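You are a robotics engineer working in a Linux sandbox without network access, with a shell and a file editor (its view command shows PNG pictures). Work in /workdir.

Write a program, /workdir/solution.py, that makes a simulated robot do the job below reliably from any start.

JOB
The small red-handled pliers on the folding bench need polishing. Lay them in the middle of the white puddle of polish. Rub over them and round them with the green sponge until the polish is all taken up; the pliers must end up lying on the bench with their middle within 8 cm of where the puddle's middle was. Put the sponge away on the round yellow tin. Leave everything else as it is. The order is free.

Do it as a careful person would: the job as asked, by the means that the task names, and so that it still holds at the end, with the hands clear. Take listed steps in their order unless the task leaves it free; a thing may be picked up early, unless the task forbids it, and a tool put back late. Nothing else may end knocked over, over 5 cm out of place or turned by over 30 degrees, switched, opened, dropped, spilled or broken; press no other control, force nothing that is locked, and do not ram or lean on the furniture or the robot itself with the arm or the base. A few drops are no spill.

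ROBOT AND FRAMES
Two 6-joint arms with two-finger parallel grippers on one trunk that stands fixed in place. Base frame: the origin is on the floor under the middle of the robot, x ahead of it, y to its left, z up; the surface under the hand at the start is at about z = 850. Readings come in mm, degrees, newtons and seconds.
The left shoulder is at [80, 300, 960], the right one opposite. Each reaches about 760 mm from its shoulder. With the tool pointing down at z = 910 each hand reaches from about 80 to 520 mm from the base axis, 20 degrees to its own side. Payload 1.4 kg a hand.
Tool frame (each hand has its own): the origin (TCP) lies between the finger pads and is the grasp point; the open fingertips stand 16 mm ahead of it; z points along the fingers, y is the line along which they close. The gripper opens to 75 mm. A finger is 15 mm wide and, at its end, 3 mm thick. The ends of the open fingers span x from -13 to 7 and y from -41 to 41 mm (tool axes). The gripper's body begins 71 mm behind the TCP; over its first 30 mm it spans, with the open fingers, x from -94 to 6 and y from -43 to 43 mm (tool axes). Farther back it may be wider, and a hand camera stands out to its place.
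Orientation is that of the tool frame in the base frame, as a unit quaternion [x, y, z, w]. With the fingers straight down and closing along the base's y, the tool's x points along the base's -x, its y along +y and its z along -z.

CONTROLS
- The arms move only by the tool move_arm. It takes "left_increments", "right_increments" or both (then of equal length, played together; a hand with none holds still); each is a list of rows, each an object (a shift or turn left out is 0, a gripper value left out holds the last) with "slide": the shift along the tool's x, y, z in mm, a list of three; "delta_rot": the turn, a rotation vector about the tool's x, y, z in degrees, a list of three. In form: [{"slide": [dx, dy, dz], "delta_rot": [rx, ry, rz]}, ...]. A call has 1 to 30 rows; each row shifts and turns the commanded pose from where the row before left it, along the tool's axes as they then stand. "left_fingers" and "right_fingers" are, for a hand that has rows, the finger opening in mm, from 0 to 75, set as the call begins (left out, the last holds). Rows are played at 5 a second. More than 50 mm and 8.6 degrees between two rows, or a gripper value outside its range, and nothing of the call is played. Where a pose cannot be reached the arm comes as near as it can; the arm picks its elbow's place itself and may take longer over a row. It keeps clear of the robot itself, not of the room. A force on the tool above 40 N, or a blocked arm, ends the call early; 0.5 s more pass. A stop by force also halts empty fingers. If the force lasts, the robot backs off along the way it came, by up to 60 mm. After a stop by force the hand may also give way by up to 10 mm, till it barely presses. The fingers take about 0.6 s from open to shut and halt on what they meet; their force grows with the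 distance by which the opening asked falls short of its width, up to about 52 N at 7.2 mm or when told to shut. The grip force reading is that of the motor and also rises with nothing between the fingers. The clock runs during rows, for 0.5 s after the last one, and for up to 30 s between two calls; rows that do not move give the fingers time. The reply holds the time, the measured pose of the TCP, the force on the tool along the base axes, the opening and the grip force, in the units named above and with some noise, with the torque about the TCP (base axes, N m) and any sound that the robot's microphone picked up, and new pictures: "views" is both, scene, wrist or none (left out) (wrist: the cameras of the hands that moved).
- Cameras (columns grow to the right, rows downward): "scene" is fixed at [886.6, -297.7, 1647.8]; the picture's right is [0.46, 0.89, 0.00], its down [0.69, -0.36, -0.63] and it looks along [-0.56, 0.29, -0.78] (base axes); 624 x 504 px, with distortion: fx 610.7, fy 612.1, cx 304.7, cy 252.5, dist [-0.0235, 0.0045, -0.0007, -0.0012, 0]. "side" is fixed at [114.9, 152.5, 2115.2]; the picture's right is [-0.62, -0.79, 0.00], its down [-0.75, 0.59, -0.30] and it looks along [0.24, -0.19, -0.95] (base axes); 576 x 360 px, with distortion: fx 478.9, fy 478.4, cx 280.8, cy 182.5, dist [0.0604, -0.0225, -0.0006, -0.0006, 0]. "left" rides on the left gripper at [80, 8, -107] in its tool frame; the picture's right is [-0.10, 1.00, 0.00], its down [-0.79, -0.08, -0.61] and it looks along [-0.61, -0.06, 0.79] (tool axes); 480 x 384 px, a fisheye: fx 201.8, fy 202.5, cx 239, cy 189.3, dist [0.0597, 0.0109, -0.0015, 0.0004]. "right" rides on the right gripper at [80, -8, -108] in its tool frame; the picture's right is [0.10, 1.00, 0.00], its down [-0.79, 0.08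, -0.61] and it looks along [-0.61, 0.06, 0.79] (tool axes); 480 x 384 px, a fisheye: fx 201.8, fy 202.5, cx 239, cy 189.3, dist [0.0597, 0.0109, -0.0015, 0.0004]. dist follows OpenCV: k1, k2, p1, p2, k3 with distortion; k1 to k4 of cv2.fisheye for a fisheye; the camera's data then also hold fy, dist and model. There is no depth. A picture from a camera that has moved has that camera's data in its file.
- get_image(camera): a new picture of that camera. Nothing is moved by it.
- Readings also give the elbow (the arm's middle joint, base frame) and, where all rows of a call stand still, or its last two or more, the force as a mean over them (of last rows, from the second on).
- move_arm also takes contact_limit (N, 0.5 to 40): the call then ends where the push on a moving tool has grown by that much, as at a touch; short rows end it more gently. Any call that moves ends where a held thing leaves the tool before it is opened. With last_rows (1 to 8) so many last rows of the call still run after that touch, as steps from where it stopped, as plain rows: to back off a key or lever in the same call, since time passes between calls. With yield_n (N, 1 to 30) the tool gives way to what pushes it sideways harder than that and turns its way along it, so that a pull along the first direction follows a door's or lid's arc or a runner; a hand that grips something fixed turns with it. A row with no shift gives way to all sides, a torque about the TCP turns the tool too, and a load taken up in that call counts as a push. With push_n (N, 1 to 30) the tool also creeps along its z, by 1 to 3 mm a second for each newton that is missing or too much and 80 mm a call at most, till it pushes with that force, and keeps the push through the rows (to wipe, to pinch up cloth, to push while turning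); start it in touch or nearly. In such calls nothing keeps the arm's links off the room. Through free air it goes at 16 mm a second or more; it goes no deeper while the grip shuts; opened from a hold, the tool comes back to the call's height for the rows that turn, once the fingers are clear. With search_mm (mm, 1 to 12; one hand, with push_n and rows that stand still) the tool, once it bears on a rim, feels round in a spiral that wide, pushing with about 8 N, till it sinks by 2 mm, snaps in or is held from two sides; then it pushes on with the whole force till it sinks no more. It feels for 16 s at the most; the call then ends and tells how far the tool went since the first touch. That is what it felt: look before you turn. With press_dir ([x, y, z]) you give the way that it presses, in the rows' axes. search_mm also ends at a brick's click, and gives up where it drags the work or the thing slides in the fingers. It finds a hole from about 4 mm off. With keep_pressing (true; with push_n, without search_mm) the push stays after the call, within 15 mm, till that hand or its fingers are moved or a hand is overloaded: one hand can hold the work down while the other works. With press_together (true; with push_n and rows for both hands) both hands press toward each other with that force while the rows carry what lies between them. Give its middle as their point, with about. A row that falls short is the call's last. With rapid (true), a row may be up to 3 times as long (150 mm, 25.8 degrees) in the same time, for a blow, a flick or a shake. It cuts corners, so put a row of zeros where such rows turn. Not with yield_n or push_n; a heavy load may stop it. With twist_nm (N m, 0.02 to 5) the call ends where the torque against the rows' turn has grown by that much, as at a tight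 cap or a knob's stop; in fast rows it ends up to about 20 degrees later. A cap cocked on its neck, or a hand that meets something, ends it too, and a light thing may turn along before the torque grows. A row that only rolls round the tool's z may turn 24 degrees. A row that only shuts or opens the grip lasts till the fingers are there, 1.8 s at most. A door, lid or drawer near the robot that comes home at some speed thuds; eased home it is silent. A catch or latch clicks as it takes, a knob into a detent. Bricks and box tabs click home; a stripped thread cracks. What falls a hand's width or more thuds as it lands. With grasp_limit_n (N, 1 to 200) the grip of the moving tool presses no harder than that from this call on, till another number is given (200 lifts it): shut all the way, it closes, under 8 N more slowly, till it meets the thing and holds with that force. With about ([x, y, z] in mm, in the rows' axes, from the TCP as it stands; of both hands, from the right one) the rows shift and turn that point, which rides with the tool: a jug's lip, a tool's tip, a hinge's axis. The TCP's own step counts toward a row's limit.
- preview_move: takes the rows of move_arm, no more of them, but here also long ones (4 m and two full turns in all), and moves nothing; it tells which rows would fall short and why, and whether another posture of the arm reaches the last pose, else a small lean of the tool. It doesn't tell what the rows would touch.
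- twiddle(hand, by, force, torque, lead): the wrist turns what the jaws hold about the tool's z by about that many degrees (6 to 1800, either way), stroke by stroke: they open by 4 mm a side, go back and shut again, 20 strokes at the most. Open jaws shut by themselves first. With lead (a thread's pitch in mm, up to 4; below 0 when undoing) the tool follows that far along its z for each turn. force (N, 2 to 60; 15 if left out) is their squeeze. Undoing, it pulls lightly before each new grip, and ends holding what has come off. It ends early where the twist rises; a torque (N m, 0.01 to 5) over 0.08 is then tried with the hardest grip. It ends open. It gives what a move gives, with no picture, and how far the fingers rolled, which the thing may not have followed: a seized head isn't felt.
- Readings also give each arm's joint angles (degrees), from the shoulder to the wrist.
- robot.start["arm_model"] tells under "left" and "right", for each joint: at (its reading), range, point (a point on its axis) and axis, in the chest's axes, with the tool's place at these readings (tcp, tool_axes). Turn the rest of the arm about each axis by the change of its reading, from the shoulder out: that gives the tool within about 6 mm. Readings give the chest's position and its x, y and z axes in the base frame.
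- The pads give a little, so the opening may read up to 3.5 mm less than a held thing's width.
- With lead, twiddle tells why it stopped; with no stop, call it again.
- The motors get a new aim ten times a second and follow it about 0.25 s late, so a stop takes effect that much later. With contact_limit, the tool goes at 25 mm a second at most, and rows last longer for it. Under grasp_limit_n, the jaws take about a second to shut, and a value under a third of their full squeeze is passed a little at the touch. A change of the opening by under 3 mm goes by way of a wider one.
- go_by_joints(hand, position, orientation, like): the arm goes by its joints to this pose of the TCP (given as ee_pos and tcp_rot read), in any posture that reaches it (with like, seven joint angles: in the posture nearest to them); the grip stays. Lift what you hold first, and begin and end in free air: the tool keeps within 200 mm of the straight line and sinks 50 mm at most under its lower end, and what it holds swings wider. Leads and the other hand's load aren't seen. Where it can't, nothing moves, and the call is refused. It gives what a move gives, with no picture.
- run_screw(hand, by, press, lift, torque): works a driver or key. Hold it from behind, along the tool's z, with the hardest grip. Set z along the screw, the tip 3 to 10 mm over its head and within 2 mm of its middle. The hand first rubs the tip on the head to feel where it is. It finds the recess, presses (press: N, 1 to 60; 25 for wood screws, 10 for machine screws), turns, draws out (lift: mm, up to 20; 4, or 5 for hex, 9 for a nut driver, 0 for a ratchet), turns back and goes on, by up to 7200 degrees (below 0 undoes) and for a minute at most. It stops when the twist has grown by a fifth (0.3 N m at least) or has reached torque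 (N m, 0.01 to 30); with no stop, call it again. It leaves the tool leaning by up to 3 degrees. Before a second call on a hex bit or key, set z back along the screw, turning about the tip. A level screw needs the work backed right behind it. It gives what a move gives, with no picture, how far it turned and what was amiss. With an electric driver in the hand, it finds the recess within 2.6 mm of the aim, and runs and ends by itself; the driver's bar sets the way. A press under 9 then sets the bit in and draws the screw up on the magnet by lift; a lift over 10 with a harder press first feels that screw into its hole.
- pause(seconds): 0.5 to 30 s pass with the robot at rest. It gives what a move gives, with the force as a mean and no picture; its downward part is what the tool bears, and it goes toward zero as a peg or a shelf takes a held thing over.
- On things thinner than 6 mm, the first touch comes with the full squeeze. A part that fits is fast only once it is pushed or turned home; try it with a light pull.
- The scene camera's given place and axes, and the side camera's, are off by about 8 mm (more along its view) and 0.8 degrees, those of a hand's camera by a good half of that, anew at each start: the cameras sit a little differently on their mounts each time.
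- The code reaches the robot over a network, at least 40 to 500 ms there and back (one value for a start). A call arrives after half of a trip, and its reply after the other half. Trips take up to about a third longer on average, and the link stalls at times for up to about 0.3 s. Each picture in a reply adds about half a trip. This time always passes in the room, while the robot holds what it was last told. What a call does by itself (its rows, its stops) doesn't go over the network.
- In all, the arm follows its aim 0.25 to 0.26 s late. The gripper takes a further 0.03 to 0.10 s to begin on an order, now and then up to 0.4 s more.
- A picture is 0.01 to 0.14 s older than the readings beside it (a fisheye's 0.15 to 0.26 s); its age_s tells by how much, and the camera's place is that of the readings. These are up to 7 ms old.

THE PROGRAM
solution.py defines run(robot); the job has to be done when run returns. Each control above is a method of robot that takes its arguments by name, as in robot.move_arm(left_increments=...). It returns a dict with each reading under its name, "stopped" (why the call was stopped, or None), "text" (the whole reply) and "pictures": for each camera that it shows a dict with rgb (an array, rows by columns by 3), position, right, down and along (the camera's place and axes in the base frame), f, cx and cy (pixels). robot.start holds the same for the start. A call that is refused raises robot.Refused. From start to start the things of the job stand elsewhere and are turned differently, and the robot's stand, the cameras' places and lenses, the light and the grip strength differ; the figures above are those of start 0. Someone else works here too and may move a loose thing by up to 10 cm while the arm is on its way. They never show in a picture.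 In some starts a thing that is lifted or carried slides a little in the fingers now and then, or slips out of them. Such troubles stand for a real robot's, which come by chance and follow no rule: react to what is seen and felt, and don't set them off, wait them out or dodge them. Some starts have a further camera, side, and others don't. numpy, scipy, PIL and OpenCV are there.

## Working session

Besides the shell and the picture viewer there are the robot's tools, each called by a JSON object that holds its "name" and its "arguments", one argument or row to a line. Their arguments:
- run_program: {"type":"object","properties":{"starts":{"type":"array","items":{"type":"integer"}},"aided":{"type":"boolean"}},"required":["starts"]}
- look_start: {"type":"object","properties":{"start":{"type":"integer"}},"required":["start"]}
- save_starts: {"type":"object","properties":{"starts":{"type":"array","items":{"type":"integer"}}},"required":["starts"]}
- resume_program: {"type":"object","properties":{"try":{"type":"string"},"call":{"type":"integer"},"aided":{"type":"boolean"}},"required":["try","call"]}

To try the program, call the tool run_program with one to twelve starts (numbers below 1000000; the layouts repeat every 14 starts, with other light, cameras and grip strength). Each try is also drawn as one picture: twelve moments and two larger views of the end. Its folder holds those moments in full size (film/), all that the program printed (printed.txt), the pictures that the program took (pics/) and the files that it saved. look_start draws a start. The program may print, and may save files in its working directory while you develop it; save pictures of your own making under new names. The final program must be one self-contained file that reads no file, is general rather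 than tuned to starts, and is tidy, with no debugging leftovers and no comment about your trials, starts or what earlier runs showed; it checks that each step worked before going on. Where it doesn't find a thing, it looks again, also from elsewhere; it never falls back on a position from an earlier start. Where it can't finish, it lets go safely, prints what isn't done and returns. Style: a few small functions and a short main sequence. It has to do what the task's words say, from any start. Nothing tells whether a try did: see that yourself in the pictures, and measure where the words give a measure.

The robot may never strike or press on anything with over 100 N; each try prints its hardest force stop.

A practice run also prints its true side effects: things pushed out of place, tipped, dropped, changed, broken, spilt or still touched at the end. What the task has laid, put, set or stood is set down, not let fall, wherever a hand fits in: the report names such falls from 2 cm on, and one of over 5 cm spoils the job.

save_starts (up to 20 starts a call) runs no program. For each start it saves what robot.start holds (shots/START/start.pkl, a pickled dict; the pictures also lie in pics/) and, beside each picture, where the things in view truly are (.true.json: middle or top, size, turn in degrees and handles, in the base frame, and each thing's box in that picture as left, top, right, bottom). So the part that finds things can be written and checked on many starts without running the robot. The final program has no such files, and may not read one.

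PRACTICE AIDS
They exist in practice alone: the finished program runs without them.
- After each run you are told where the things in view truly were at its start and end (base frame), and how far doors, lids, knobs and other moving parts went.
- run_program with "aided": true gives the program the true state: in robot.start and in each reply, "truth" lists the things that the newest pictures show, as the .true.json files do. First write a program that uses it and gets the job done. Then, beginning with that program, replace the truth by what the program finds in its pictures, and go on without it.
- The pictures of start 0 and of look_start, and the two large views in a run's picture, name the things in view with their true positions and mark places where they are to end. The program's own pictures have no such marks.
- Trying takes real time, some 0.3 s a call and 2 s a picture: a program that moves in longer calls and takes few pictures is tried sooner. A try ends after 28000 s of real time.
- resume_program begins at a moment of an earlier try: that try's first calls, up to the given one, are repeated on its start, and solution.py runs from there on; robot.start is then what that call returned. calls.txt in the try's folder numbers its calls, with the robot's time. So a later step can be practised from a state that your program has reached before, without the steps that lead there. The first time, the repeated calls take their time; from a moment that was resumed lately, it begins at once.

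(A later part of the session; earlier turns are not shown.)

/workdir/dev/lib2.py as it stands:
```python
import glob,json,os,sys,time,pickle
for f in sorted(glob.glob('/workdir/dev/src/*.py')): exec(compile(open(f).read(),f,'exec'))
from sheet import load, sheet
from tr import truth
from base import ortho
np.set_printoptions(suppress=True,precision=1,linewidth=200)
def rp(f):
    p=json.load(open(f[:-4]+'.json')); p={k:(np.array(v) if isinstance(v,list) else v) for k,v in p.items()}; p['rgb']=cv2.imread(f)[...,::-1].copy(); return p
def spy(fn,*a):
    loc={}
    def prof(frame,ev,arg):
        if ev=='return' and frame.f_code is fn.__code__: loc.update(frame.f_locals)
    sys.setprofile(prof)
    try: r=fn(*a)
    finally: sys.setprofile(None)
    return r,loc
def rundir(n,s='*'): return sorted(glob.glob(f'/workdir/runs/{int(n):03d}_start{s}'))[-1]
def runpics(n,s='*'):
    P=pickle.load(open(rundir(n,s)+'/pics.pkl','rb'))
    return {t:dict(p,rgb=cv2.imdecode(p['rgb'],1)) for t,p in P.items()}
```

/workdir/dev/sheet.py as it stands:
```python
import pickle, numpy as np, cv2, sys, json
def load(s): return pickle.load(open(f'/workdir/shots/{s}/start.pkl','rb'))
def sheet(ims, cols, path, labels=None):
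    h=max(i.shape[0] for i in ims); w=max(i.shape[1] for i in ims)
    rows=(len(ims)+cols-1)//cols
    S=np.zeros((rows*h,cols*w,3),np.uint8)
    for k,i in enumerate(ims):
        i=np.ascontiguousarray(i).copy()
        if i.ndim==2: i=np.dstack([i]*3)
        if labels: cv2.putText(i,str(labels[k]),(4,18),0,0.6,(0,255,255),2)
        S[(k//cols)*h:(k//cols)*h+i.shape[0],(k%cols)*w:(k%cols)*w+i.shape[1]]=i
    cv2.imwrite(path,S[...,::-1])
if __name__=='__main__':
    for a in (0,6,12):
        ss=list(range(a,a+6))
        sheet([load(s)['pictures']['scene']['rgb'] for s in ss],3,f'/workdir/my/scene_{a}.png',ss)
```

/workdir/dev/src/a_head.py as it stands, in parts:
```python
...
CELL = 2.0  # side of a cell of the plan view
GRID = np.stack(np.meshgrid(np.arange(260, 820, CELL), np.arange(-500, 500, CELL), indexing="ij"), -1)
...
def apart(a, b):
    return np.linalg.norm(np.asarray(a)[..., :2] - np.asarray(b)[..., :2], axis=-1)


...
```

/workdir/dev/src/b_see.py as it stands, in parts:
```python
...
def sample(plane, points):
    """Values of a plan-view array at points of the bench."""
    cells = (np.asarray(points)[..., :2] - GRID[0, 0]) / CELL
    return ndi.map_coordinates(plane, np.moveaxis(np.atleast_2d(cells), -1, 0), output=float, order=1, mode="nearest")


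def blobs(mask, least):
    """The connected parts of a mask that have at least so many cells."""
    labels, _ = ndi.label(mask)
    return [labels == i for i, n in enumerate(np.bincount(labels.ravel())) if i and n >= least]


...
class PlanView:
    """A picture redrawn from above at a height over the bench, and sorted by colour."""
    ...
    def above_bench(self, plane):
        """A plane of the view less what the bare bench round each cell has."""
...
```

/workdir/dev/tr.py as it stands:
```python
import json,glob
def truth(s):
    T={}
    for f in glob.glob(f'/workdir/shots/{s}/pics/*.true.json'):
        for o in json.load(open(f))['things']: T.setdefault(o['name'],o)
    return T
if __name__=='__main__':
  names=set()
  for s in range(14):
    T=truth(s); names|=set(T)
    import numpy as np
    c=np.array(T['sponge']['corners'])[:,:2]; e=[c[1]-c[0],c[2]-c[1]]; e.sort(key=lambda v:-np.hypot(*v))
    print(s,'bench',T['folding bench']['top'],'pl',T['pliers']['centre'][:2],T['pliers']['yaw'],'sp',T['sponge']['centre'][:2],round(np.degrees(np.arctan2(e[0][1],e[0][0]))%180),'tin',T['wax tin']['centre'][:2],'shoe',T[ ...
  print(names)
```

{"name": "save_starts", "arguments": {
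  "starts": [1020,1021,1022,1023,1024,1025,1026,1027,1028,1029,1030,1031,1032,1033,1034,1035,1036,1037,1038,1039]
}}

```text
shots/1020: start.pkl, pics/000_scene.true.json, pics/000_right.true.json, pics/000_left.true.json, pics/000_side.true.json
shots/1021: start.pkl, pics/000_scene.true.json, pics/000_right.true.json, pics/000_left.true.json, pics/000_side.true.json
shots/1022: start.pkl, pics/000_scene.true.json, pics/000_right.true.json, pics/000_left.true.json, pics/000_side.true.json
shots/1023: start.pkl, pics/000_scene.true.json, pics/000_right.true.json, pics/000_left.true.json, pics/000_side.true.json
shots/1024: start.pkl, pics/000_scene.true.json, pics/000_right.true.json, pics/000_left.true.json, pics/000_side.true.json
shots/1025: start.pkl, pics/000_scene.true.json, pics/000_right.true.json, pics/000_left.true.json, pics/000_side.true.json
shots/1026: start.pkl, pics/000_scene.true.json, pics/000_right.true.json, pics/000_left.true.json, pics/000_side.true.json
shots/1027: start.pkl, pics/000_scene.true.json, pics/000_right.true.json, pics/000_left.true.json, pics/000_side.true.json
shots/1028: start.pkl, pics/000_scene.true.json, pics/000_right.true.json, pics/000_left.true.json, pics/000_side.true.json
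shots/1029: start.pkl, pics/000_scene.true.json, pics/000_right.true.json, pics/000_left.true.json, pics/000_side.true.json
shots/1030: start.pkl, pics/000_scene.true.json, pics/000_right.true.json, pics/000_left.true.json, pics/000_side.true.json
shots/1031: start.pkl, pics/000_scene.true.json, pics/000_right.true.json, pics/000_left.true.json, pics/000_side.true.json
shots/1032: start.pkl, pics/000_scene.true.json, pics/000_right.true.json, pics/000_left.true.json, pics/000_side.true.json
shots/1033: start.pkl, pics/000_scene.true.json, pics/000_right.true.json, pics/000_left.true.json, pics/000_side.true.json
shots/1034: start.pkl, pics/000_scene.true.json, pics/000_right.true.json, pics/000_left.true.json, pics/000_side.true.json
shots/1035: start.pkl, pics/000_scene.true.json, pics/000_right.true.json, pics/000_left.true.json, pics/000_side.true.json
shots/1036: start.pkl, pics/000_scene.true.json, pics/000_right.true.json, pics/000_left.true.json, pics/000_side.true.json
shots/1037: start.pkl, pics/000_scene.true.json, pics/000_right.true.json, pics/000_left.true.json, pics/000_side.true.json
shots/1038: start.pkl, pics/000_scene.true.json, pics/000_right.true.json, pics/000_left.true.json, pics/000_side.true.json
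shots/1039: start.pkl, pics/000_scene.true.json, pics/000_right.true.json, pics/000_left.true.json, pics/000_side.true.json
```

{"name": "save_starts", "arguments": {
  "starts": [1040,1041,1042,1043,1044,1045,1046,1047,1048,1049,1050,1051,1052,1053,1054,1055,1056,1057,1058,1059]
}}

```text
shots/1040: start.pkl, pics/000_scene.true.json, pics/000_right.true.json, pics/000_left.true.json, pics/000_side.true.json
shots/1041: start.pkl, pics/000_scene.true.json, pics/000_right.true.json, pics/000_left.true.json, pics/000_side.true.json
shots/1042: start.pkl, pics/000_scene.true.json, pics/000_right.true.json, pics/000_left.true.json, pics/000_side.true.json
shots/1043: start.pkl, pics/000_scene.true.json, pics/000_right.true.json, pics/000_left.true.json, pics/000_side.true.json
shots/1044: start.pkl, pics/000_scene.true.json, pics/000_right.true.json, pics/000_left.true.json, pics/000_side.true.json
shots/1045: start.pkl, pics/000_scene.true.json, pics/000_right.true.json, pics/000_left.true.json, pics/000_side.true.json
shots/1046: start.pkl, pics/000_scene.true.json, pics/000_right.true.json, pics/000_left.true.json, pics/000_side.true.json
shots/1047: start.pkl, pics/000_scene.true.json, pics/000_right.true.json, pics/000_left.true.json, pics/000_side.true.json
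shots/1048: start.pkl, pics/000_scene.true.json, pics/000_right.true.json, pics/000_left.true.json, pics/000_side.true.json
shots/1049: start.pkl, pics/000_scene.true.json, pics/000_right.true.json, pics/000_left.true.json, pics/000_side.true.json
shots/1050: start.pkl, pics/000_scene.true.json, pics/000_right.true.json, pics/000_left.true.json, pics/000_side.true.json
shots/1051: start.pkl, pics/000_scene.true.json, pics/000_right.true.json, pics/000_left.true.json, pics/000_side.true.json
shots/1052: start.pkl, pics/000_scene.true.json, pics/000_right.true.json, pics/000_left.true.json, pics/000_side.true.json
shots/1053: start.pkl, pics/000_scene.true.json, pics/000_right.true.json, pics/000_left.true.json, pics/000_side.true.json
shots/1054: start.pkl, pics/000_scene.true.json, pics/000_right.true.json, pics/000_left.true.json, pics/000_side.true.json
shots/1055: start.pkl, pics/000_scene.true.json, pics/000_right.true.json, pics/000_left.true.json, pics/000_side.true.json
shots/1056: start.pkl, pics/000_scene.true.json, pics/000_right.true.json, pics/000_left.true.json, pics/000_side.true.json
shots/1057: start.pkl, pics/000_scene.true.json, pics/000_right.true.json, pics/000_left.true.json, pics/000_side.true.json
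shots/1058: start.pkl, pics/000_scene.true.json, pics/000_right.true.json, pics/000_left.true.json, pics/000_side.true.json
shots/1059: start.pkl, pics/000_scene.true.json, pics/000_right.true.json, pics/000_left.true.json, pics/000_side.true.json
```

{"name": "save_starts", "arguments": {
  "starts": [1060,1061,1062,1063,1064,1065,1066,1067,1068,1069,1070,1071,1072,1073,1074,1075,1076,1077,1078,1079]
}}

```text
shots/1060: start.pkl, pics/000_scene.true.json, pics/000_right.true.json, pics/000_left.true.json, pics/000_side.true.json
shots/1061: start.pkl, pics/000_scene.true.json, pics/000_right.true.json, pics/000_left.true.json, pics/000_side.true.json
shots/1062: start.pkl, pics/000_scene.true.json, pics/000_right.true.json, pics/000_left.true.json, pics/000_side.true.json
shots/1063: start.pkl, pics/000_scene.true.json, pics/000_right.true.json, pics/000_left.true.json, pics/000_side.true.json
shots/1064: start.pkl, pics/000_scene.true.json, pics/000_right.true.json, pics/000_left.true.json, pics/000_side.true.json
shots/1065: start.pkl, pics/000_scene.true.json, pics/000_right.true.json, pics/000_left.true.json, pics/000_side.true.json
shots/1066: start.pkl, pics/000_scene.true.json, pics/000_right.true.json, pics/000_left.true.json, pics/000_side.true.json
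shots/1067: start.pkl, pics/000_scene.true.json, pics/000_right.true.json, pics/000_left.true.json, pics/000_side.true.json
shots/1068: start.pkl, pics/000_scene.true.json, pics/000_right.true.json, pics/000_left.true.json, pics/000_side.true.json
shots/1069: start.pkl, pics/000_scene.true.json, pics/000_right.true.json, pics/000_left.true.json, pics/000_side.true.json
shots/1070: start.pkl, pics/000_scene.true.json, pics/000_right.true.json, pics/000_left.true.json, pics/000_side.true.json
shots/1071: start.pkl, pics/000_scene.true.json, pics/000_right.true.json, pics/000_left.true.json, pics/000_side.true.json
shots/1072: start.pkl, pics/000_scene.true.json, pics/000_right.true.json, pics/000_left.true.json, pics/000_side.true.json
shots/1073: start.pkl, pics/000_scene.true.json, pics/000_right.true.json, pics/000_left.true.json, pics/000_side.true.json
shots/1074: start.pkl, pics/000_scene.true.json, pics/000_right.true.json, pics/000_left.true.json, pics/000_side.true.json
shots/1075: start.pkl, pics/000_scene.true.json, pics/000_right.true.json, pics/000_left.true.json, pics/000_side.true.json
shots/1076: start.pkl, pics/000_scene.true.json, pics/000_right.true.json, pics/000_left.true.json, pics/000_side.true.json
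shots/1077: start.pkl, pics/000_scene.true.json, pics/000_right.true.json, pics/000_left.true.json, pics/000_side.true.json
shots/1078: start.pkl, pics/000_scene.true.json, pics/000_right.true.json, pics/000_left.true.json, pics/000_side.true.json
shots/1079: start.pkl, pics/000_scene.true.json, pics/000_right.true.json, pics/000_left.true.json, pics/000_side.true.json
```

{"name": "save_starts", "arguments": {
  "starts": [1080,1081,1082,1083,1084,1085,1086,1087,1088,1089,1090,1091,1092,1093,1094,1095,1096,1097,1098,1099]
}}

```text
shots/1080: start.pkl, pics/000_scene.true.json, pics/000_right.true.json, pics/000_left.true.json, pics/000_side.true.json
shots/1081: start.pkl, pics/000_scene.true.json, pics/000_right.true.json, pics/000_left.true.json, pics/000_side.true.json
shots/1082: start.pkl, pics/000_scene.true.json, pics/000_right.true.json, pics/000_left.true.json, pics/000_side.true.json
shots/1083: start.pkl, pics/000_scene.true.json, pics/000_right.true.json, pics/000_left.true.json, pics/000_side.true.json
shots/1084: start.pkl, pics/000_scene.true.json, pics/000_right.true.json, pics/000_left.true.json, pics/000_side.true.json
shots/1085: start.pkl, pics/000_scene.true.json, pics/000_right.true.json, pics/000_left.true.json, pics/000_side.true.json
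shots/1086: start.pkl, pics/000_scene.true.json, pics/000_right.true.json, pics/000_left.true.json, pics/000_side.true.json
shots/1087: start.pkl, pics/000_scene.true.json, pics/000_right.true.json, pics/000_left.true.json, pics/000_side.true.json
shots/1088: start.pkl, pics/000_scene.true.json, pics/000_right.true.json, pics/000_left.true.json, pics/000_side.true.json
shots/1089: start.pkl, pics/000_scene.true.json, pics/000_right.true.json, pics/000_left.true.json, pics/000_side.true.json
shots/1090: start.pkl, pics/000_scene.true.json, pics/000_right.true.json, pics/000_left.true.json, pics/000_side.true.json
shots/1091: start.pkl, pics/000_scene.true.json, pics/000_right.true.json, pics/000_left.true.json, pics/000_side.true.json
shots/1092: start.pkl, pics/000_scene.true.json, pics/000_right.true.json, pics/000_left.true.json, pics/000_side.true.json
shots/1093: start.pkl, pics/000_scene.true.json, pics/000_right.true.json, pics/000_left.true.json, pics/000_side.true.json
shots/1094: start.pkl, pics/000_scene.true.json, pics/000_right.true.json, pics/000_left.true.json, pics/000_side.true.json
shots/1095: start.pkl, pics/000_scene.true.json, pics/000_right.true.json, pics/000_left.true.json, pics/000_side.true.json
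shots/1096: start.pkl, pics/000_scene.true.json, pics/000_right.true.json, pics/000_left.true.json, pics/000_side.true.json
shots/1097: start.pkl, pics/000_scene.true.json, pics/000_right.true.json, pics/000_left.true.json, pics/000_side.true.json
shots/1098: start.pkl, pics/000_scene.true.json, pics/000_right.true.json, pics/000_left.true.json, pics/000_side.true.json
shots/1099: start.pkl, pics/000_scene.true.json, pics/000_right.true.json, pics/000_left.true.json, pics/000_side.true.json
```

{"name": "save_starts", "arguments": {
  "starts": [1100,1101,1102,1103,1104,1105,1106,1107,1108,1109,1110,1111,1112,1113,1114,1115,1116,1117,1118,1119]
}}

```text
shots/1100: start.pkl, pics/000_scene.true.json, pics/000_right.true.json, pics/000_left.true.json, pics/000_side.true.json
shots/1101: start.pkl, pics/000_scene.true.json, pics/000_right.true.json, pics/000_left.true.json, pics/000_side.true.json
shots/1102: start.pkl, pics/000_scene.true.json, pics/000_right.true.json, pics/000_left.true.json, pics/000_side.true.json
shots/1103: start.pkl, pics/000_scene.true.json, pics/000_right.true.json, pics/000_left.true.json, pics/000_side.true.json
shots/1104: start.pkl, pics/000_scene.true.json, pics/000_right.true.json, pics/000_left.true.json, pics/000_side.true.json
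shots/1105: start.pkl, pics/000_scene.true.json, pics/000_right.true.json, pics/000_left.true.json, pics/000_side.true.json
shots/1106: start.pkl, pics/000_scene.true.json, pics/000_right.true.json, pics/000_left.true.json, pics/000_side.true.json
shots/1107: start.pkl, pics/000_scene.true.json, pics/000_right.true.json, pics/000_left.true.json, pics/000_side.true.json
shots/1108: start.pkl, pics/000_scene.true.json, pics/000_right.true.json, pics/000_left.true.json, pics/000_side.true.json
shots/1109: start.pkl, pics/000_scene.true.json, pics/000_right.true.json, pics/000_left.true.json, pics/000_side.true.json
shots/1110: start.pkl, pics/000_scene.true.json, pics/000_right.true.json, pics/000_left.true.json, pics/000_side.true.json
shots/1111: start.pkl, pics/000_scene.true.json, pics/000_right.true.json, pics/000_left.true.json, pics/000_side.true.json
shots/1112: start.pkl, pics/000_scene.true.json, pics/000_right.true.json, pics/000_left.true.json, pics/000_side.true.json
shots/1113: start.pkl, pics/000_scene.true.json, pics/000_right.true.json, pics/000_left.true.json, pics/000_side.true.json
shots/1114: start.pkl, pics/000_scene.true.json, pics/000_right.true.json, pics/000_left.true.json, pics/000_side.true.json
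shots/1115: start.pkl, pics/000_scene.true.json, pics/000_right.true.json, pics/000_left.true.json, pics/000_side.true.json
shots/1116: start.pkl, pics/000_scene.true.json, pics/000_right.true.json, pics/000_left.true.json, pics/000_side.true.json
shots/1117: start.pkl, pics/000_scene.true.json, pics/000_right.true.json, pics/000_left.true.json, pics/000_side.true.json
shots/1118: start.pkl, pics/000_scene.true.json, pics/000_right.true.json, pics/000_left.true.json, pics/000_side.true.json
shots/1119: start.pkl, pics/000_scene.true.json, pics/000_right.true.json, pics/000_left.true.json, pics/000_side.true.json
```

{"name": "save_starts", "arguments": {
  "starts": [1120,1121,1122,1123,1124,1125,1126,1127,1128,1129,1130,1131,1132,1133,1134,1135,1136,1137,1138,1139]
}}

```text
shots/1120: start.pkl, pics/000_scene.true.json, pics/000_right.true.json, pics/000_left.true.json, pics/000_side.true.json
shots/1121: start.pkl, pics/000_scene.true.json, pics/000_right.true.json, pics/000_left.true.json, pics/000_side.true.json
shots/1122: start.pkl, pics/000_scene.true.json, pics/000_right.true.json, pics/000_left.true.json, pics/000_side.true.json
shots/1123: start.pkl, pics/000_scene.true.json, pics/000_right.true.json, pics/000_left.true.json, pics/000_side.true.json
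shots/1124: start.pkl, pics/000_scene.true.json, pics/000_right.true.json, pics/000_left.true.json, pics/000_side.true.json
shots/1125: start.pkl, pics/000_scene.true.json, pics/000_right.true.json, pics/000_left.true.json, pics/000_side.true.json
shots/1126: start.pkl, pics/000_scene.true.json, pics/000_right.true.json, pics/000_left.true.json, pics/000_side.true.json
shots/1127: start.pkl, pics/000_scene.true.json, pics/000_right.true.json, pics/000_left.true.json, pics/000_side.true.json
shots/1128: start.pkl, pics/000_scene.true.json, pics/000_right.true.json, pics/000_left.true.json, pics/000_side.true.json
shots/1129: start.pkl, pics/000_scene.true.json, pics/000_right.true.json, pics/000_left.true.json, pics/000_side.true.json
shots/1130: start.pkl, pics/000_scene.true.json, pics/000_right.true.json, pics/000_left.true.json, pics/000_side.true.json
shots/1131: start.pkl, pics/000_scene.true.json, pics/000_right.true.json, pics/000_left.true.json, pics/000_side.true.json
shots/1132: start.pkl, pics/000_scene.true.json, pics/000_right.true.json, pics/000_left.true.json, pics/000_side.true.json
shots/1133: start.pkl, pics/000_scene.true.json, pics/000_right.true.json, pics/000_left.true.json, pics/000_side.true.json
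shots/1134: start.pkl, pics/000_scene.true.json, pics/000_right.true.json, pics/000_left.true.json, pics/000_side.true.json
shots/1135: start.pkl, pics/000_scene.true.json, pics/000_right.true.json, pics/000_left.true.json, pics/000_side.true.json
shots/1136: start.pkl, pics/000_scene.true.json, pics/000_right.true.json, pics/000_left.true.json, pics/000_side.true.json
shots/1137: start.pkl, pics/000_scene.true.json, pics/000_right.true.json, pics/000_left.true.json, pics/000_side.true.json
shots/1138: start.pkl, pics/000_scene.true.json, pics/000_right.true.json, pics/000_left.true.json, pics/000_side.true.json
shots/1139: start.pkl, pics/000_scene.true.json, pics/000_right.true.json, pics/000_left.true.json, pics/000_side.true.json
```

```bash
cd /workdir/dev; cat ends.py; python3 ends.py 21
```

```text
from lib2 import *
ims=[];lab=[]
for d in [d for n in sys.argv[1:] for d in sorted(glob.glob(f'/workdir/runs/{int(n):03d}_start*'))]:
    s=int(d.split('start')[1]); P=runpics(d.split('/')[-1][:3],s)
    x,y={0:(570,-160),8:(570,-10),9:(520,40)}.get(s%14,(520,-60) if s%14 in (3,4,5,10,13) else (520,-10))
    k=[k for k in P if k.endswith('scene')][-1]
    ims.append(ortho(P[k],850,x-110,x+110,y-150,y+100,0.85)); lab.append(d.split('/')[-1])
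sheet(ims,5,'/workdir/my/a.png',lab)
```

View /workdir/my/a.png

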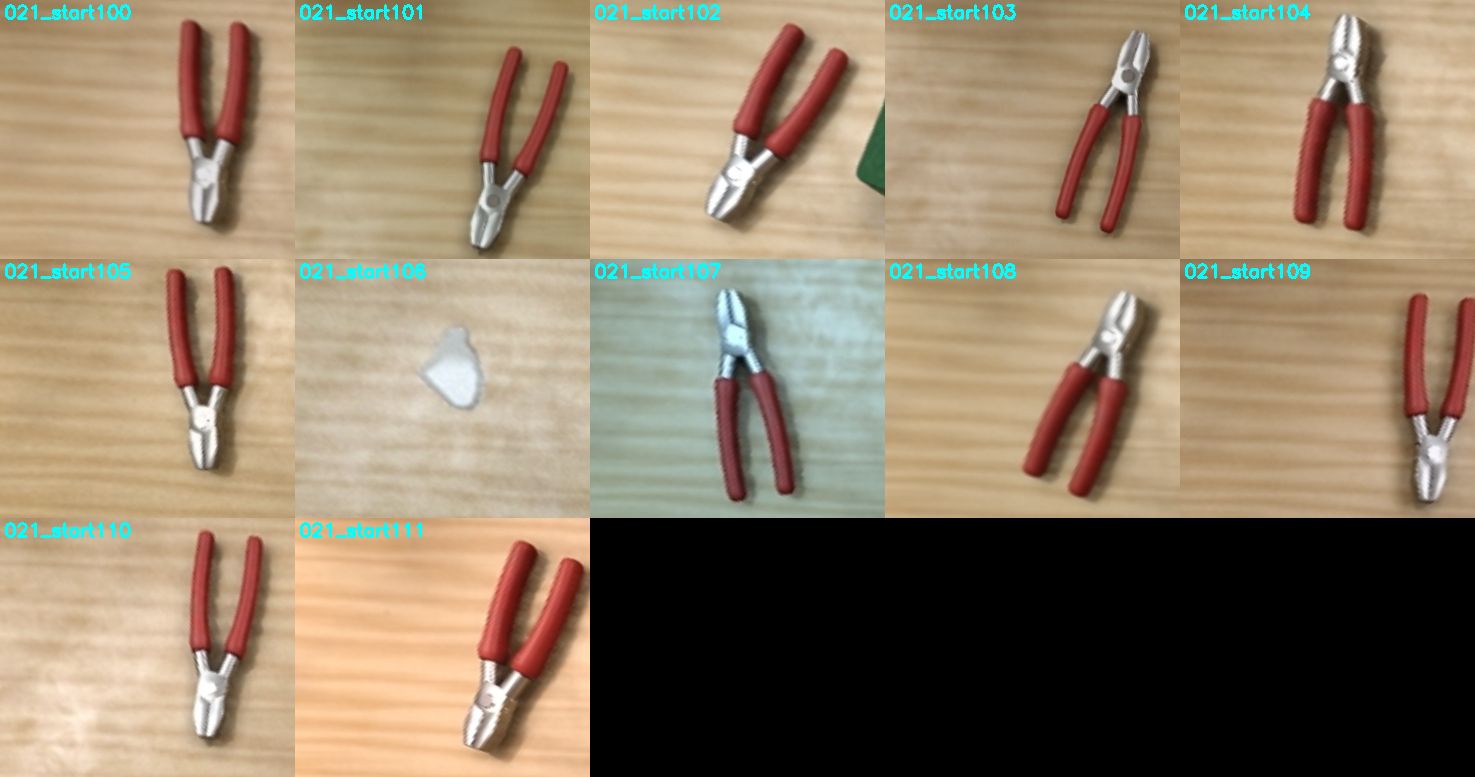

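```bash
cd /workdir/dev; ls ../shots | wc -l; (OMP_NUM_THREADS=1 python3 t_see.py 1000 1070 > /tmp/s1.txt 2>&1 &  OMP_NUM_THREADS=1 python3 t_see.py 1070 1140 > /tmp/s2.txt 2>&1; wait); cat /tmp/s1.txt /tmp/s2.txt
```

```text
200
1002 scene no sponge
1005 side no sponge
1008 side no pliers 0.47
1014 scene pliers [np.float64(41.892372187412384), np.float64(0.7041281289159542), np.float64(0.43963343239706715), np.float64(93.35024624526864)]
1014 scene no puddle
1014 side no pliers 0.73
1019 side no sponge
1022 side no pliers 0.72
1025 scene no sponge
1028 scene pliers [np.float64(67.97421683501892), np.float64(1.1185229582275156), np.float64(0.04698626735465975), np.float64(82.16097628288722)]
1028 scene sponge 51.60199863705673
1028 side no pliers 0
1033 side no sponge
1036 scene no pliers 0.72
1037 scene no pliers 0.43
1037 scene no puddle
1047 side no sponge
1050 scene pliers [np.float64(37.34163003789465), np.float64(0.4844860265855857), np.float64(2.140507610739031), np.float64(89.55008070174246)]
1050 side no pliers 0.73
1053 scene no pliers 0.4
1056 side no pliers 0.45
1061 side no sponge
1064 side no pliers 0.71
1065 scene no puddle
pl 130 [[0.4, 3.1, 11.4, 29.3, 68.0], [-2.5, -1.3, -0.1, 1.6, 3.7], [0.0, 0.0, 0.2, 1.1, 3.6], [75.4, 84.2, 102.6, 107.7, 108.6]]
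sp 133 [[0.9, 2.1, 8.7, 24.8, 51.6], [0.6, 1.1, 1.9, 4.3, 7.3]]
tin 140 [[1.0, 1.7, 8.2, 21.0, 29.6], [16.3, 22.1, 38.3, 62.3, 66.5], [0.3, 1.5, 3.5, 7.2, 16.2]]
pu 137 [[11.0, 12.8, 25.0, 29.4, 31.4]]
0 [ 565.6 -159.9  850. ] []
1 [521.4 -12.  850. ] []
2 [519.6  -6.3 850. ] []
3 [516.5 -60.9 850. ] []
4 [516.5 -59.5 850. ] []
5 [514.1 -57.8 850. ] []
6 [517.9 -13.2 850. ] [(1028, 'scene', array([524.7, -50.2, 850. ]))]
7 [518.4  -0.3 850. ] [(1015, 'scene', array([665.8, 263.7, 850. ]))]
8 [572.2  -7.3 850. ] []
9 [519.2  38.8 850. ] []
10 [516.2 -59.3 850. ] []
11 [518.7  -7.2 850. ] []
12 [516.5 -13.2 850. ] []
13 [520.2 -59.1 850. ] []
161.7252233028412
1070 scene no tin 0.029420698
1070 side no pliers 0.55
1073 scene no puddle
1074 scene no pliers 0
1074 scene no puddle
1075 side no sponge
1077 side no pliers 0.73
1078 scene no sponge
1078 side no pliers 0.49
1079 scene pliers [np.float64(33.73411293207679), np.float64(1.538616632465505), np.float64(7.041052984995704), np.float64(77.95433023879505)]
1079 scene no sponge
1084 side no pliers 0.48
1089 side no sponge
1092 side pliers [np.float64(66.622512076012), np.float64(173.86203915500738), np.float64(2.943963651115997), np.float64(77.62541633621753)]
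1098 side no pliers 0.57
1099 scene pliers [np.float64(39.14722642320649), np.float64(2.204749588525175), np.float64(1.2467085139712952), np.float64(99.2175030094429)]
1099 scene sponge 43.844890367706505
1099 scene tin 43.46262762420146
1102 scene pliers [np.float64(36.946986309245275), np.float64(1.1387662107083543), np.float64(0.18796140095171607), np.float64(107.17216156671022)]
1103 side no sponge
1106 side no pliers 0.48
1112 scene no pliers 0.74
1112 scene sponge 48.15691897560016
1114 scene no puddle
1116 scene pliers [np.float64(41.35569955015462), np.float64(1.3713971200465949), np.float64(0.0005065818779622131), np.float64(96.59106971474867)]
1116 scene no sponge
1117 side no sponge
1120 side no pliers 0.48
1126 scene no pliers 0.74
1126 side no pliers 0
1131 side no sponge
1132 scene no pliers 0.69
1134 side no pliers 0.48
1135 scene no pliers 0.43
pl 126 [[1.5, 2.9, 12.3, 27.3, 66.6], [-2.0, -1.5, -0.1, 1.6, 173.9], [0.0, 0.0, 0.3, 0.9, 7.0], [77.2, 85.0, 103.2, 107.7, 108.5]]
sp 132 [[1.0, 2.9, 9.2, 24.3, 48.2], [0.7, 1.0, 1.8, 4.2, 6.2]]
tin 139 [[0.7, 2.7, 8.6, 21.7, 43.5], [16.6, 20.2, 37.0, 60.8, 69.2], [0.6, 1.4, 3.6, 7.6, 12.8]]
pu 137 [[10.5, 12.9, 25.3, 30.2, 32.5]]
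0 [ 571.5 -162.   850. ] []
1 [520.3 -12.6 850. ] []
2 [517.6  -6.6 850. ] []
3 [516.9 -58.4 850. ] []
4 [513.6 -65.1 850. ] []
5 [516.9 -61.7 850. ] []
6 [517.2 -13.6 850. ] []
7 [516.6 -10.2 850. ] [(1099, 'scene', array([498.1,  20.3, 850. ]))]
8 [570.9 -11.8 850. ] []
9 [521.2  41.2 850. ] []
10 [519.1 -57.9 850. ] [(1116, 'scene', array([515.7, -19.4, 850. ]))]
11 [516.4 -11.3 850. ] []
12 [516.5 -12.  850. ] []
13 [524.6 -57.6 850. ] []
165.46474957466125
```

```bash
cd /workdir/dev; cat > /tmp/v.py <<'EOF'
from lib2 import *
S=[1014,1015,1028,1037,1065,1073,1074,1114,1099,1112,1116,1070]
sheet([cv2.resize(load(s)['pictures']['scene']['rgb'],(440,350),interpolation=cv2.INTER_AREA) for s in S],4,'/workdir/my/a.png',S)
A=[]
for s in list(range(60))+list(range(1000,1140)):
    P=load(s)['pictures']; r=[s]
    for c in ('scene','side'):
        if c not in P: print(s,'no',c); r+=[np.nan]*3; continue
        d=P[c]['position']-np.array([520,-30,850]); r+=[np.linalg.norm(d),np.degrees(np.arcsin(d[2]/np.linalg.norm(d))),np.linalg.norm(d)/P[c]['f']]
    A.append(r)
A=np.array(A); print(np.nanpercentile(A,[0,5,25,50,75,95,100],axis=0)); print(A[np.isin(A[:,0],S)])
EOF
PYTHONPATH=. python3 /tmp/v.py
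```

```text
Traceback (most recent call last):
  File "/tmp/v.py", line 1, in <module>
    from lib2 import *
  File "/workdir/dev/lib2.py", line 2, in <module>
    for f in sorted(glob.glob('/workdir/dev/src/*.py')): exec(compile(open(f).read(),f,'exec'))
                                                         ~~~~^^^^^^^^^^^^^^^^^^^^^^^^^^^^^^^^^^
  File "/workdir/dev/src/a_head.py", line 11, in <module>
    import cv2
ModuleNotFoundError: No module named 'cv2'
```

View /workdir/my/a.png

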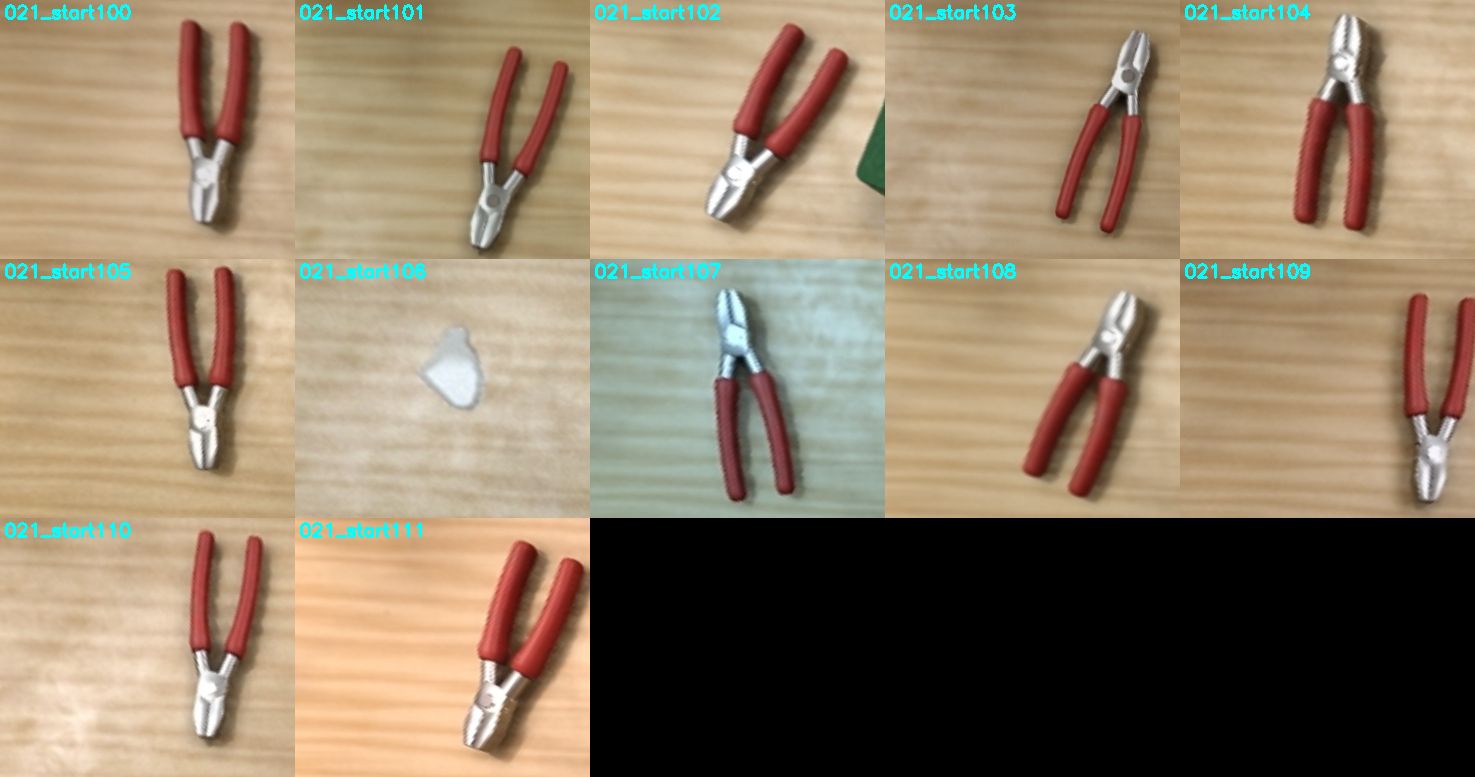

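```bash
cd /workdir/dev; cp /tmp/v.py v.py; python3 v.py
```

```text
[[   0.   765.5   35.4    1.2  913.6   62.4    1.9]
 [  10.   824.5   41.     1.3  965.    65.1    2.1]
 [  49.8  881.7   48.8    1.4  981.7   69.7    2.2]
 [1039.5  917.7   54.7    1.6  995.6   73.4    2.5]
 [1089.2  964.1   60.1    1.8 1051.3   78.1    2.8]
 [1129.  1280.2   64.5    2.  1349.7   84.4    3. ]
 [1139.  1743.6   67.9    2.6 1413.8   88.5    3.3]]
[[1014.   926.8   61.1    1.8 1318.6   80.1    2.8]
 [1015.   924.4   53.6    1.9  992.2   70.3    2.3]
 [1028.  1314.7   47.9    2.  1033.7   72.1    2.4]
 [1037.   978.8   46.9    1.8 1058.5   77.     2.2]
 [1065.   976.3   54.7    2.  1404.1   79.2    2.9]
 [1070.   985.7   56.1    2.  1058.    62.4    2.2]
 [1073.  1002.6   56.9    2.1 1006.3   85.1    2.4]
 [1074.  1695.    52.4    2.5  968.4   82.7    3.3]
 [1099.  1242.7   48.5    1.9  989.7   70.1    2.8]
 [1112.  1256.5   38.4    1.9 1030.1   72.5    2.6]
 [1114.   967.8   61.9    1.9 1043.3   73.5    2.2]
 [1116.   917.4   47.4    1.7  990.9   66.2    2.3]]
```

View /workdir/my/a.png

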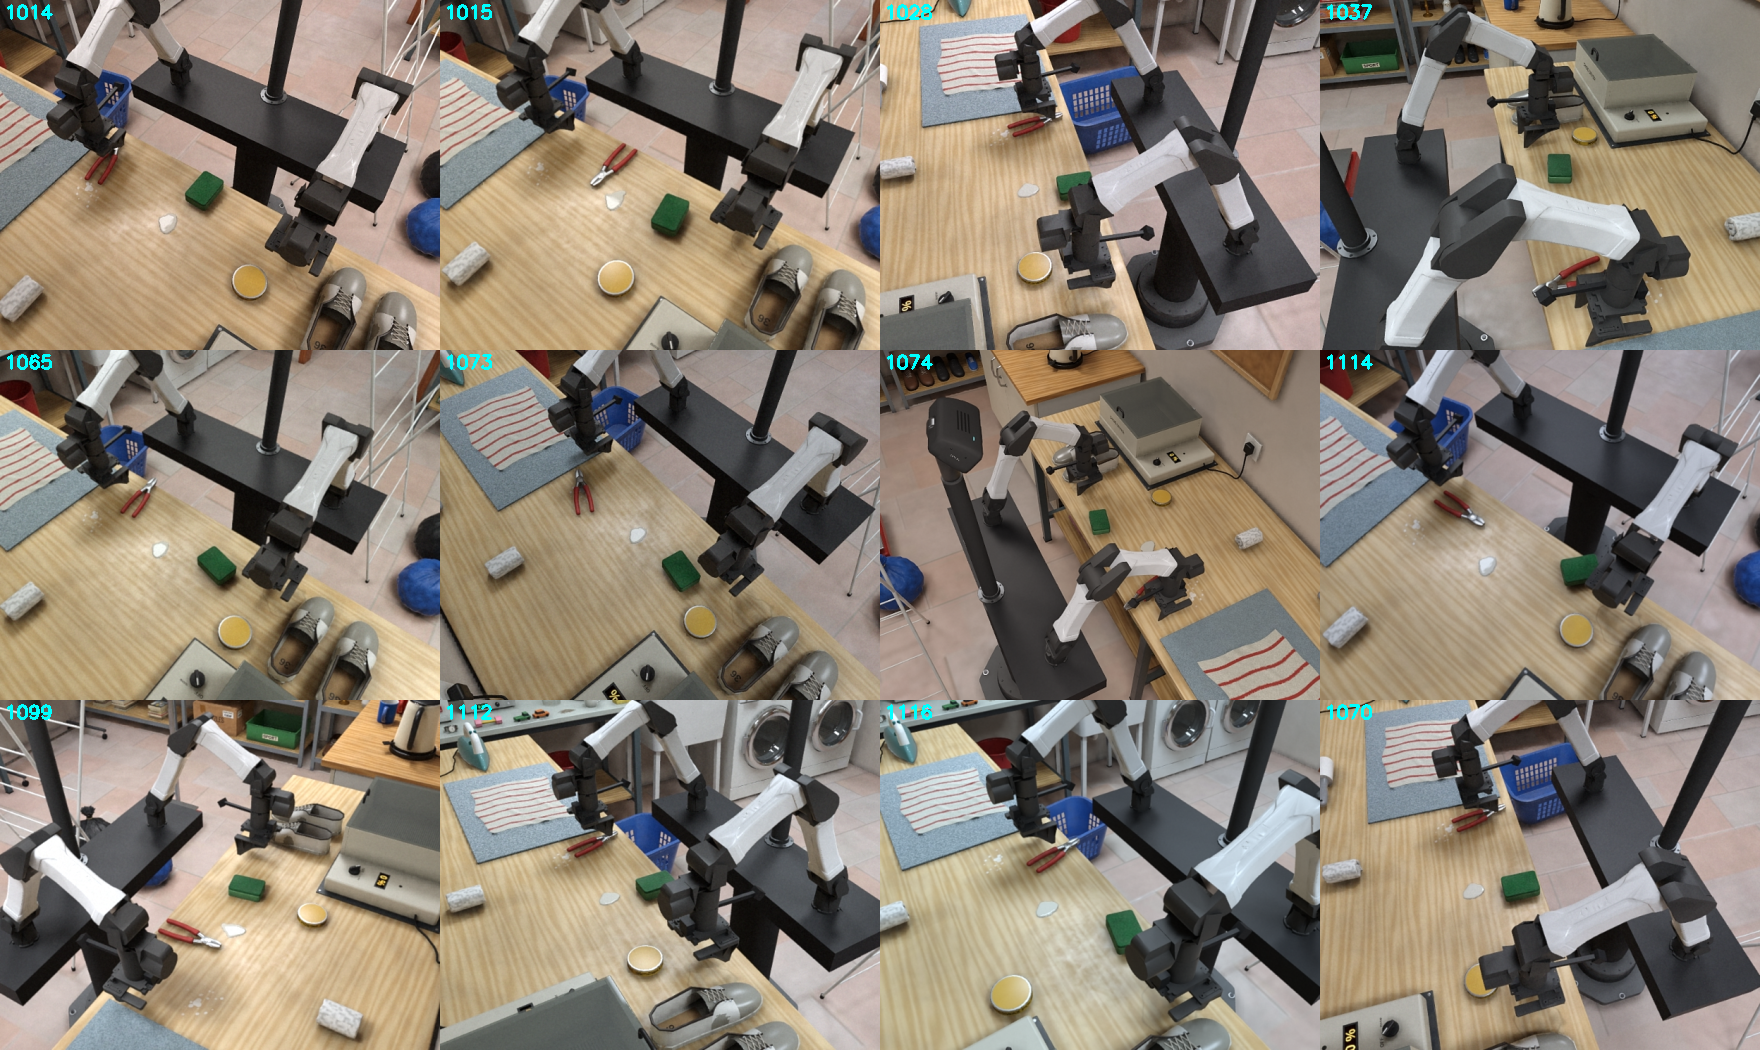

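```bash
cd /workdir/dev; cat > t_pud.py <<'EOF'
from lib2 import *
from multiprocessing import Pool
def true_pud(s): return np.array({0:(570,-160),8:(570,-10),9:(520,40)}.get(s%14,(520,-60) if s%14 in (3,4,5,10,13) else (520,-10)))
NAMES='level x y area thick old woodring lightring plain step10 step30 light lstd round contrast'.split()
def cands(pic):
    view = PlanView(pic)
    pale, light = view.above_bench(view.pale), view.above_bench(view.light)
    plain = view.wood & (abs(pale)<0.12) & (abs(light)<0.2)
    out=[]
    for level in (0.08, 0.12, 0.18, 0.26, 0.36):
        white = ndi.binary_opening(view.seen & (pale > level) & (light > -0.35), iterations=3)
        for blob in blobs(white, 900 / CELL ** 2):
            if blob.sum() > 6000 / CELL ** 2: continue
            depth=ndi.distance_transform_edt(blob)*CELL; out_=ndi.distance_transform_edt(~blob)*CELL
            th=depth.max()
            if th<12: continue
            ring = (out_>4)&(out_<=10); wide=(out_>6)&(out_<=45)
            old = np.percentile(pale[blob], 30) - np.percentile(pale[ring], 70) - 0.5 * light[blob].std()
            mid=GRID[blob].mean(0); edge=GRID[blob&(depth<=CELL)]; n=(edge-mid)/apart(edge,mid)[:,None]
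            step=sample(view.pale,edge-7*n)-sample(view.pale,edge+7*n)
            out.append((level,*mid,blob.sum()*4,th,old,view.wood[ring].mean(),np.percentile(light[ring], 20),plain[wide].mean(),*np.percentile(step,[10,30]),np.median(light[blob]),light[blob].std(),blob.sum()*4/np.pi/th**2,np.median(pale[blob])-np.median(pale[ring])))
    return out
def job(a):
    s,c,pic=a
    if pic is None: pic=load(s)['pictures'][c]
    return [(s,c=='side',apart(np.array(r[1:3]),true_pud(s))<45,*r) for r in cands(pic)]
if __name__=='__main__':
    J=[(s,c,None) for s in list(range(60))+list(range(1000,1140)) for c in ('scene','side')]
    for s in range(100,112):
        P=runpics(21,s); J+=[(s,'scene',P['3_scene']),(s,'side',P['4_side'])]
    with Pool(2) as p: A=np.array([r for rs in p.map(job,J) for r in rs],float)
    np.save('/tmp/pud.npy',A)
    np.set_printoptions(precision=2)
    for i,n in enumerate(NAMES):
        print(n,np.percentile(A[A[:,2]==1,3+i],[0,2,10,50,90,98,100]),np.percentile(A[A[:,2]==0,3+i],[0,2,10,50,90,98,100]))
EOF
time OMP_NUM_THREADS=1 python3 t_pud.py
```

```text
level [0.08 0.08 0.08 0.12 0.26 0.36 0.36] [0.08 0.08 0.08 0.12 0.26 0.36 0.36]
x [494.98 500.07 507.54 519.65 567.5  577.98 590.29] [278.87 286.57 309.19 446.03 683.83 756.08 798.96]
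y [-185.55 -165.47  -74.68  -20.86    6.38   42.64   50.45] [-481.46 -470.12 -409.23  200.17  446.26  473.4   479.3 ]
area [ 932.   1275.52 1688.   2168.   2516.   2712.   3000.  ] [ 900.    944.   1076.   1980.   4520.   5591.52 5992.  ]
thick [12.   16.97 19.7  22.36 24.08 25.06 25.61] [12.   12.   12.65 16.49 25.06 30.   38.  ]
old [-0.    0.09  0.14  0.23  0.27  0.3   0.33] [-1.37 -0.33 -0.15 -0.02  0.15  0.27  0.48]
woodring [0.31 0.87 1.   1.   1.   1.   1.  ] [0.   0.   0.   0.31 0.79 0.97 1.  ]
lightring [-0.19 -0.14 -0.07 -0.03 -0.01  0.02  0.04] [-2.33 -1.35 -1.03 -0.57 -0.11  0.02  0.86]
plain [0.64 0.85 0.93 1.   1.   1.   1.  ] [0.   0.   0.03 0.24 0.61 0.75 0.91]
step10 [-0.02  0.06  0.17  0.27  0.31  0.32  0.36] [-1.24 -0.3  -0.08 -0.    0.04  0.17  0.3 ]
step30 [0.01 0.14 0.2  0.29 0.32 0.36 0.39] [-0.87 -0.09 -0.01  0.02  0.17  0.36  0.46]
light [0.03 0.07 0.1  0.15 0.21 0.27 0.31] [-0.33 -0.3  -0.24  0.03  0.35  0.8   1.29]
lstd [0.01 0.02 0.03 0.06 0.09 0.12 0.15] [0.01 0.03 0.04 0.12 0.24 0.33 0.57]
round [1.19 1.25 1.29 1.37 1.52 1.59 2.51] [ 1.11  1.31  1.52  2.12  3.51  4.88 13.18]
contrast [0.1  0.18 0.21 0.31 0.35 0.4  0.42] [-1.13 -0.    0.02  0.12  0.38  0.56  1.05]
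real	1m23.797s
user	2m29.102s
sys	0m1.498s
```

```bash
cd /workdir/dev; cat > v.py <<'EOF'
import numpy as np
np.set_printoptions(suppress=True,precision=2,linewidth=200)
A=np.load('/tmp/pud.npy')
N='s side ok level x y area thick old woodring lightring plain step10 step30 light lstd round contrast'.split()
g={n:A[:,i] for i,n in enumerate(N)}; globals().update({k:v for k,v in g.items() if k!='round'}); rnd=g['round']
for name,sc in dict(a=np.where(thick>=15,step30+plain-1,-9), b=np.where(thick>=15,step10+plain-1,-9),c=np.where(thick>=15,(step10+step30)/2+plain-1,-9),d=np.where((thick>=15)&(rnd<1.8)&(light>0),(step10+step30)/2+0.5*(plain-1),-9),e=np.where((thick>=15)&(rnd<1.8)&(light>0),step30+0.5*(plain-1)-0.5*lstd,-9),f=np.where((thick>=15)&(rnd<1.8)&(light>0)&(lstd<0.16),step30+0.5*(plain-1),-9)).items():
    T=[];F=[]
    for key in np.unique(A[:,:2],axis=0):
        m=(A[:,:2]==key).all(1)
        for L,mm in ((T,m&(ok==1)),(F,m&(ok==0))):
            if mm.any(): i=np.flatnonzero(mm)[sc[mm].argmax()]; L.append([sc[i],*A[i]])
    T=np.array(T);F=np.array(F); T=T[T[:,0].argsort()]; F=F[F[:,0].argsort()[::-1]]
    print(name,len(T),T[:8,0],F[:8,0])
    if name=='d': print(N); print(T[:6]); print(F[:6])
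EOF
python3 v.py
```

```text
a 422 [-0.06 -0.06 -0.03  0.08  0.08  0.08  0.09  0.1 ] [ 0.09  0.05  0.03  0.03  0.02 -0.04 -0.06 -0.07]
b 422 [-0.14 -0.09 -0.05  0.06  0.07  0.07  0.07  0.08] [-0.07 -0.07 -0.09 -0.11 -0.11 -0.13 -0.14 -0.17]
c 422 [-0.1  -0.08 -0.04  0.07  0.08  0.08  0.08  0.09] [ 0.01 -0.01 -0.04 -0.04 -0.05 -0.09 -0.11 -0.12]
d 422 [0.05 0.08 0.1  0.11 0.13 0.14 0.14 0.15] [-0.04 -0.06 -0.1  -0.11 -0.12 -0.12 -0.12 -0.13]
['s', 'side', 'ok', 'level', 'x', 'y', 'area', 'thick', 'old', 'woodring', 'lightring', 'plain', 'step10', 'step30', 'light', 'lstd', 'round', 'contrast']
[[   0.05  107.      0.      1.      0.08  517.07   42.96 2544.     25.46    0.1     0.53    0.01    0.75    0.16    0.18    0.06    0.12    1.25    0.19]
 [   0.08 1135.      0.      1.      0.08  521.03  -15.04 2156.     22.63    0.17    0.97   -0.05    0.64    0.21    0.31    0.15    0.06    1.34    0.28]
 [   0.1    39.      0.      1.      0.08  529.61   21.88 2336.     24.08    0.16    1.     -0.04    0.71    0.23    0.25    0.15    0.1     1.28    0.27]
 [   0.11 1136.      0.      1.      0.12  518.84   -3.71 1976.     21.26    0.11    0.87   -0.02    0.95    0.11    0.17    0.08    0.02    1.39    0.16]
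 [   0.13   16.      0.      1.      0.12  507.51  -20.25 2192.     22.63    0.09    1.      0.02    0.99    0.11    0.16    0.1     0.05    1.36    0.18]
 [   0.14 1027.      0.      1.      0.08  530.46  -53.51 2436.     22.8     0.15    1.     -0.01    0.86    0.2     0.21    0.1     0.08    1.49    0.22]]
[[  -0.04    7.      0.      0.      0.12  667.15  247.06 1392.     16.      0.12    1.     -0.09    0.91    0.      0.      0.07    0.06    1.73    0.19]
 [  -0.06 1015.      0.      0.      0.08  665.78  265.65 1376.     16.      0.13    0.99   -0.22    0.87   -0.      0.01    0.06    0.1     1.71    0.22]
 [  -0.1  1024.      1.      0.      0.12  396.06 -390.6  1092.     17.09    0.17    0.48   -0.68    0.35    0.2     0.25    0.05    0.06    1.19    0.28]
 [  -0.11   20.      0.      0.      0.18  677.8   227.8  1180.     15.62    0.07    0.66   -0.1     0.77    0.      0.01    0.06    0.06    1.54    0.16]
 [  -0.12 1077.      0.      0.      0.08  335.81  -27.39 1224.     15.23    0.01    0.97   -0.4     0.73    0.      0.04    0.04    0.09    1.68    0.09]
 [  -0.12   32.      0.      0.      0.12  642.41  272.47 1104.     15.62    0.07    0.99   -0.13    0.75    0.      0.01    0.08    0.04    1.44    0.13]]
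e 422 [0.   0.08 0.09 0.11 0.11 0.12 0.12 0.12] [-0.07 -0.1  -0.11 -0.14 -0.14 -0.14 -0.15 -0.15]
f 422 [0.06 0.11 0.13 0.14 0.15 0.15 0.16 0.16] [-0.04 -0.06 -0.07 -0.1  -0.1  -0.11 -0.11 -0.12]
```

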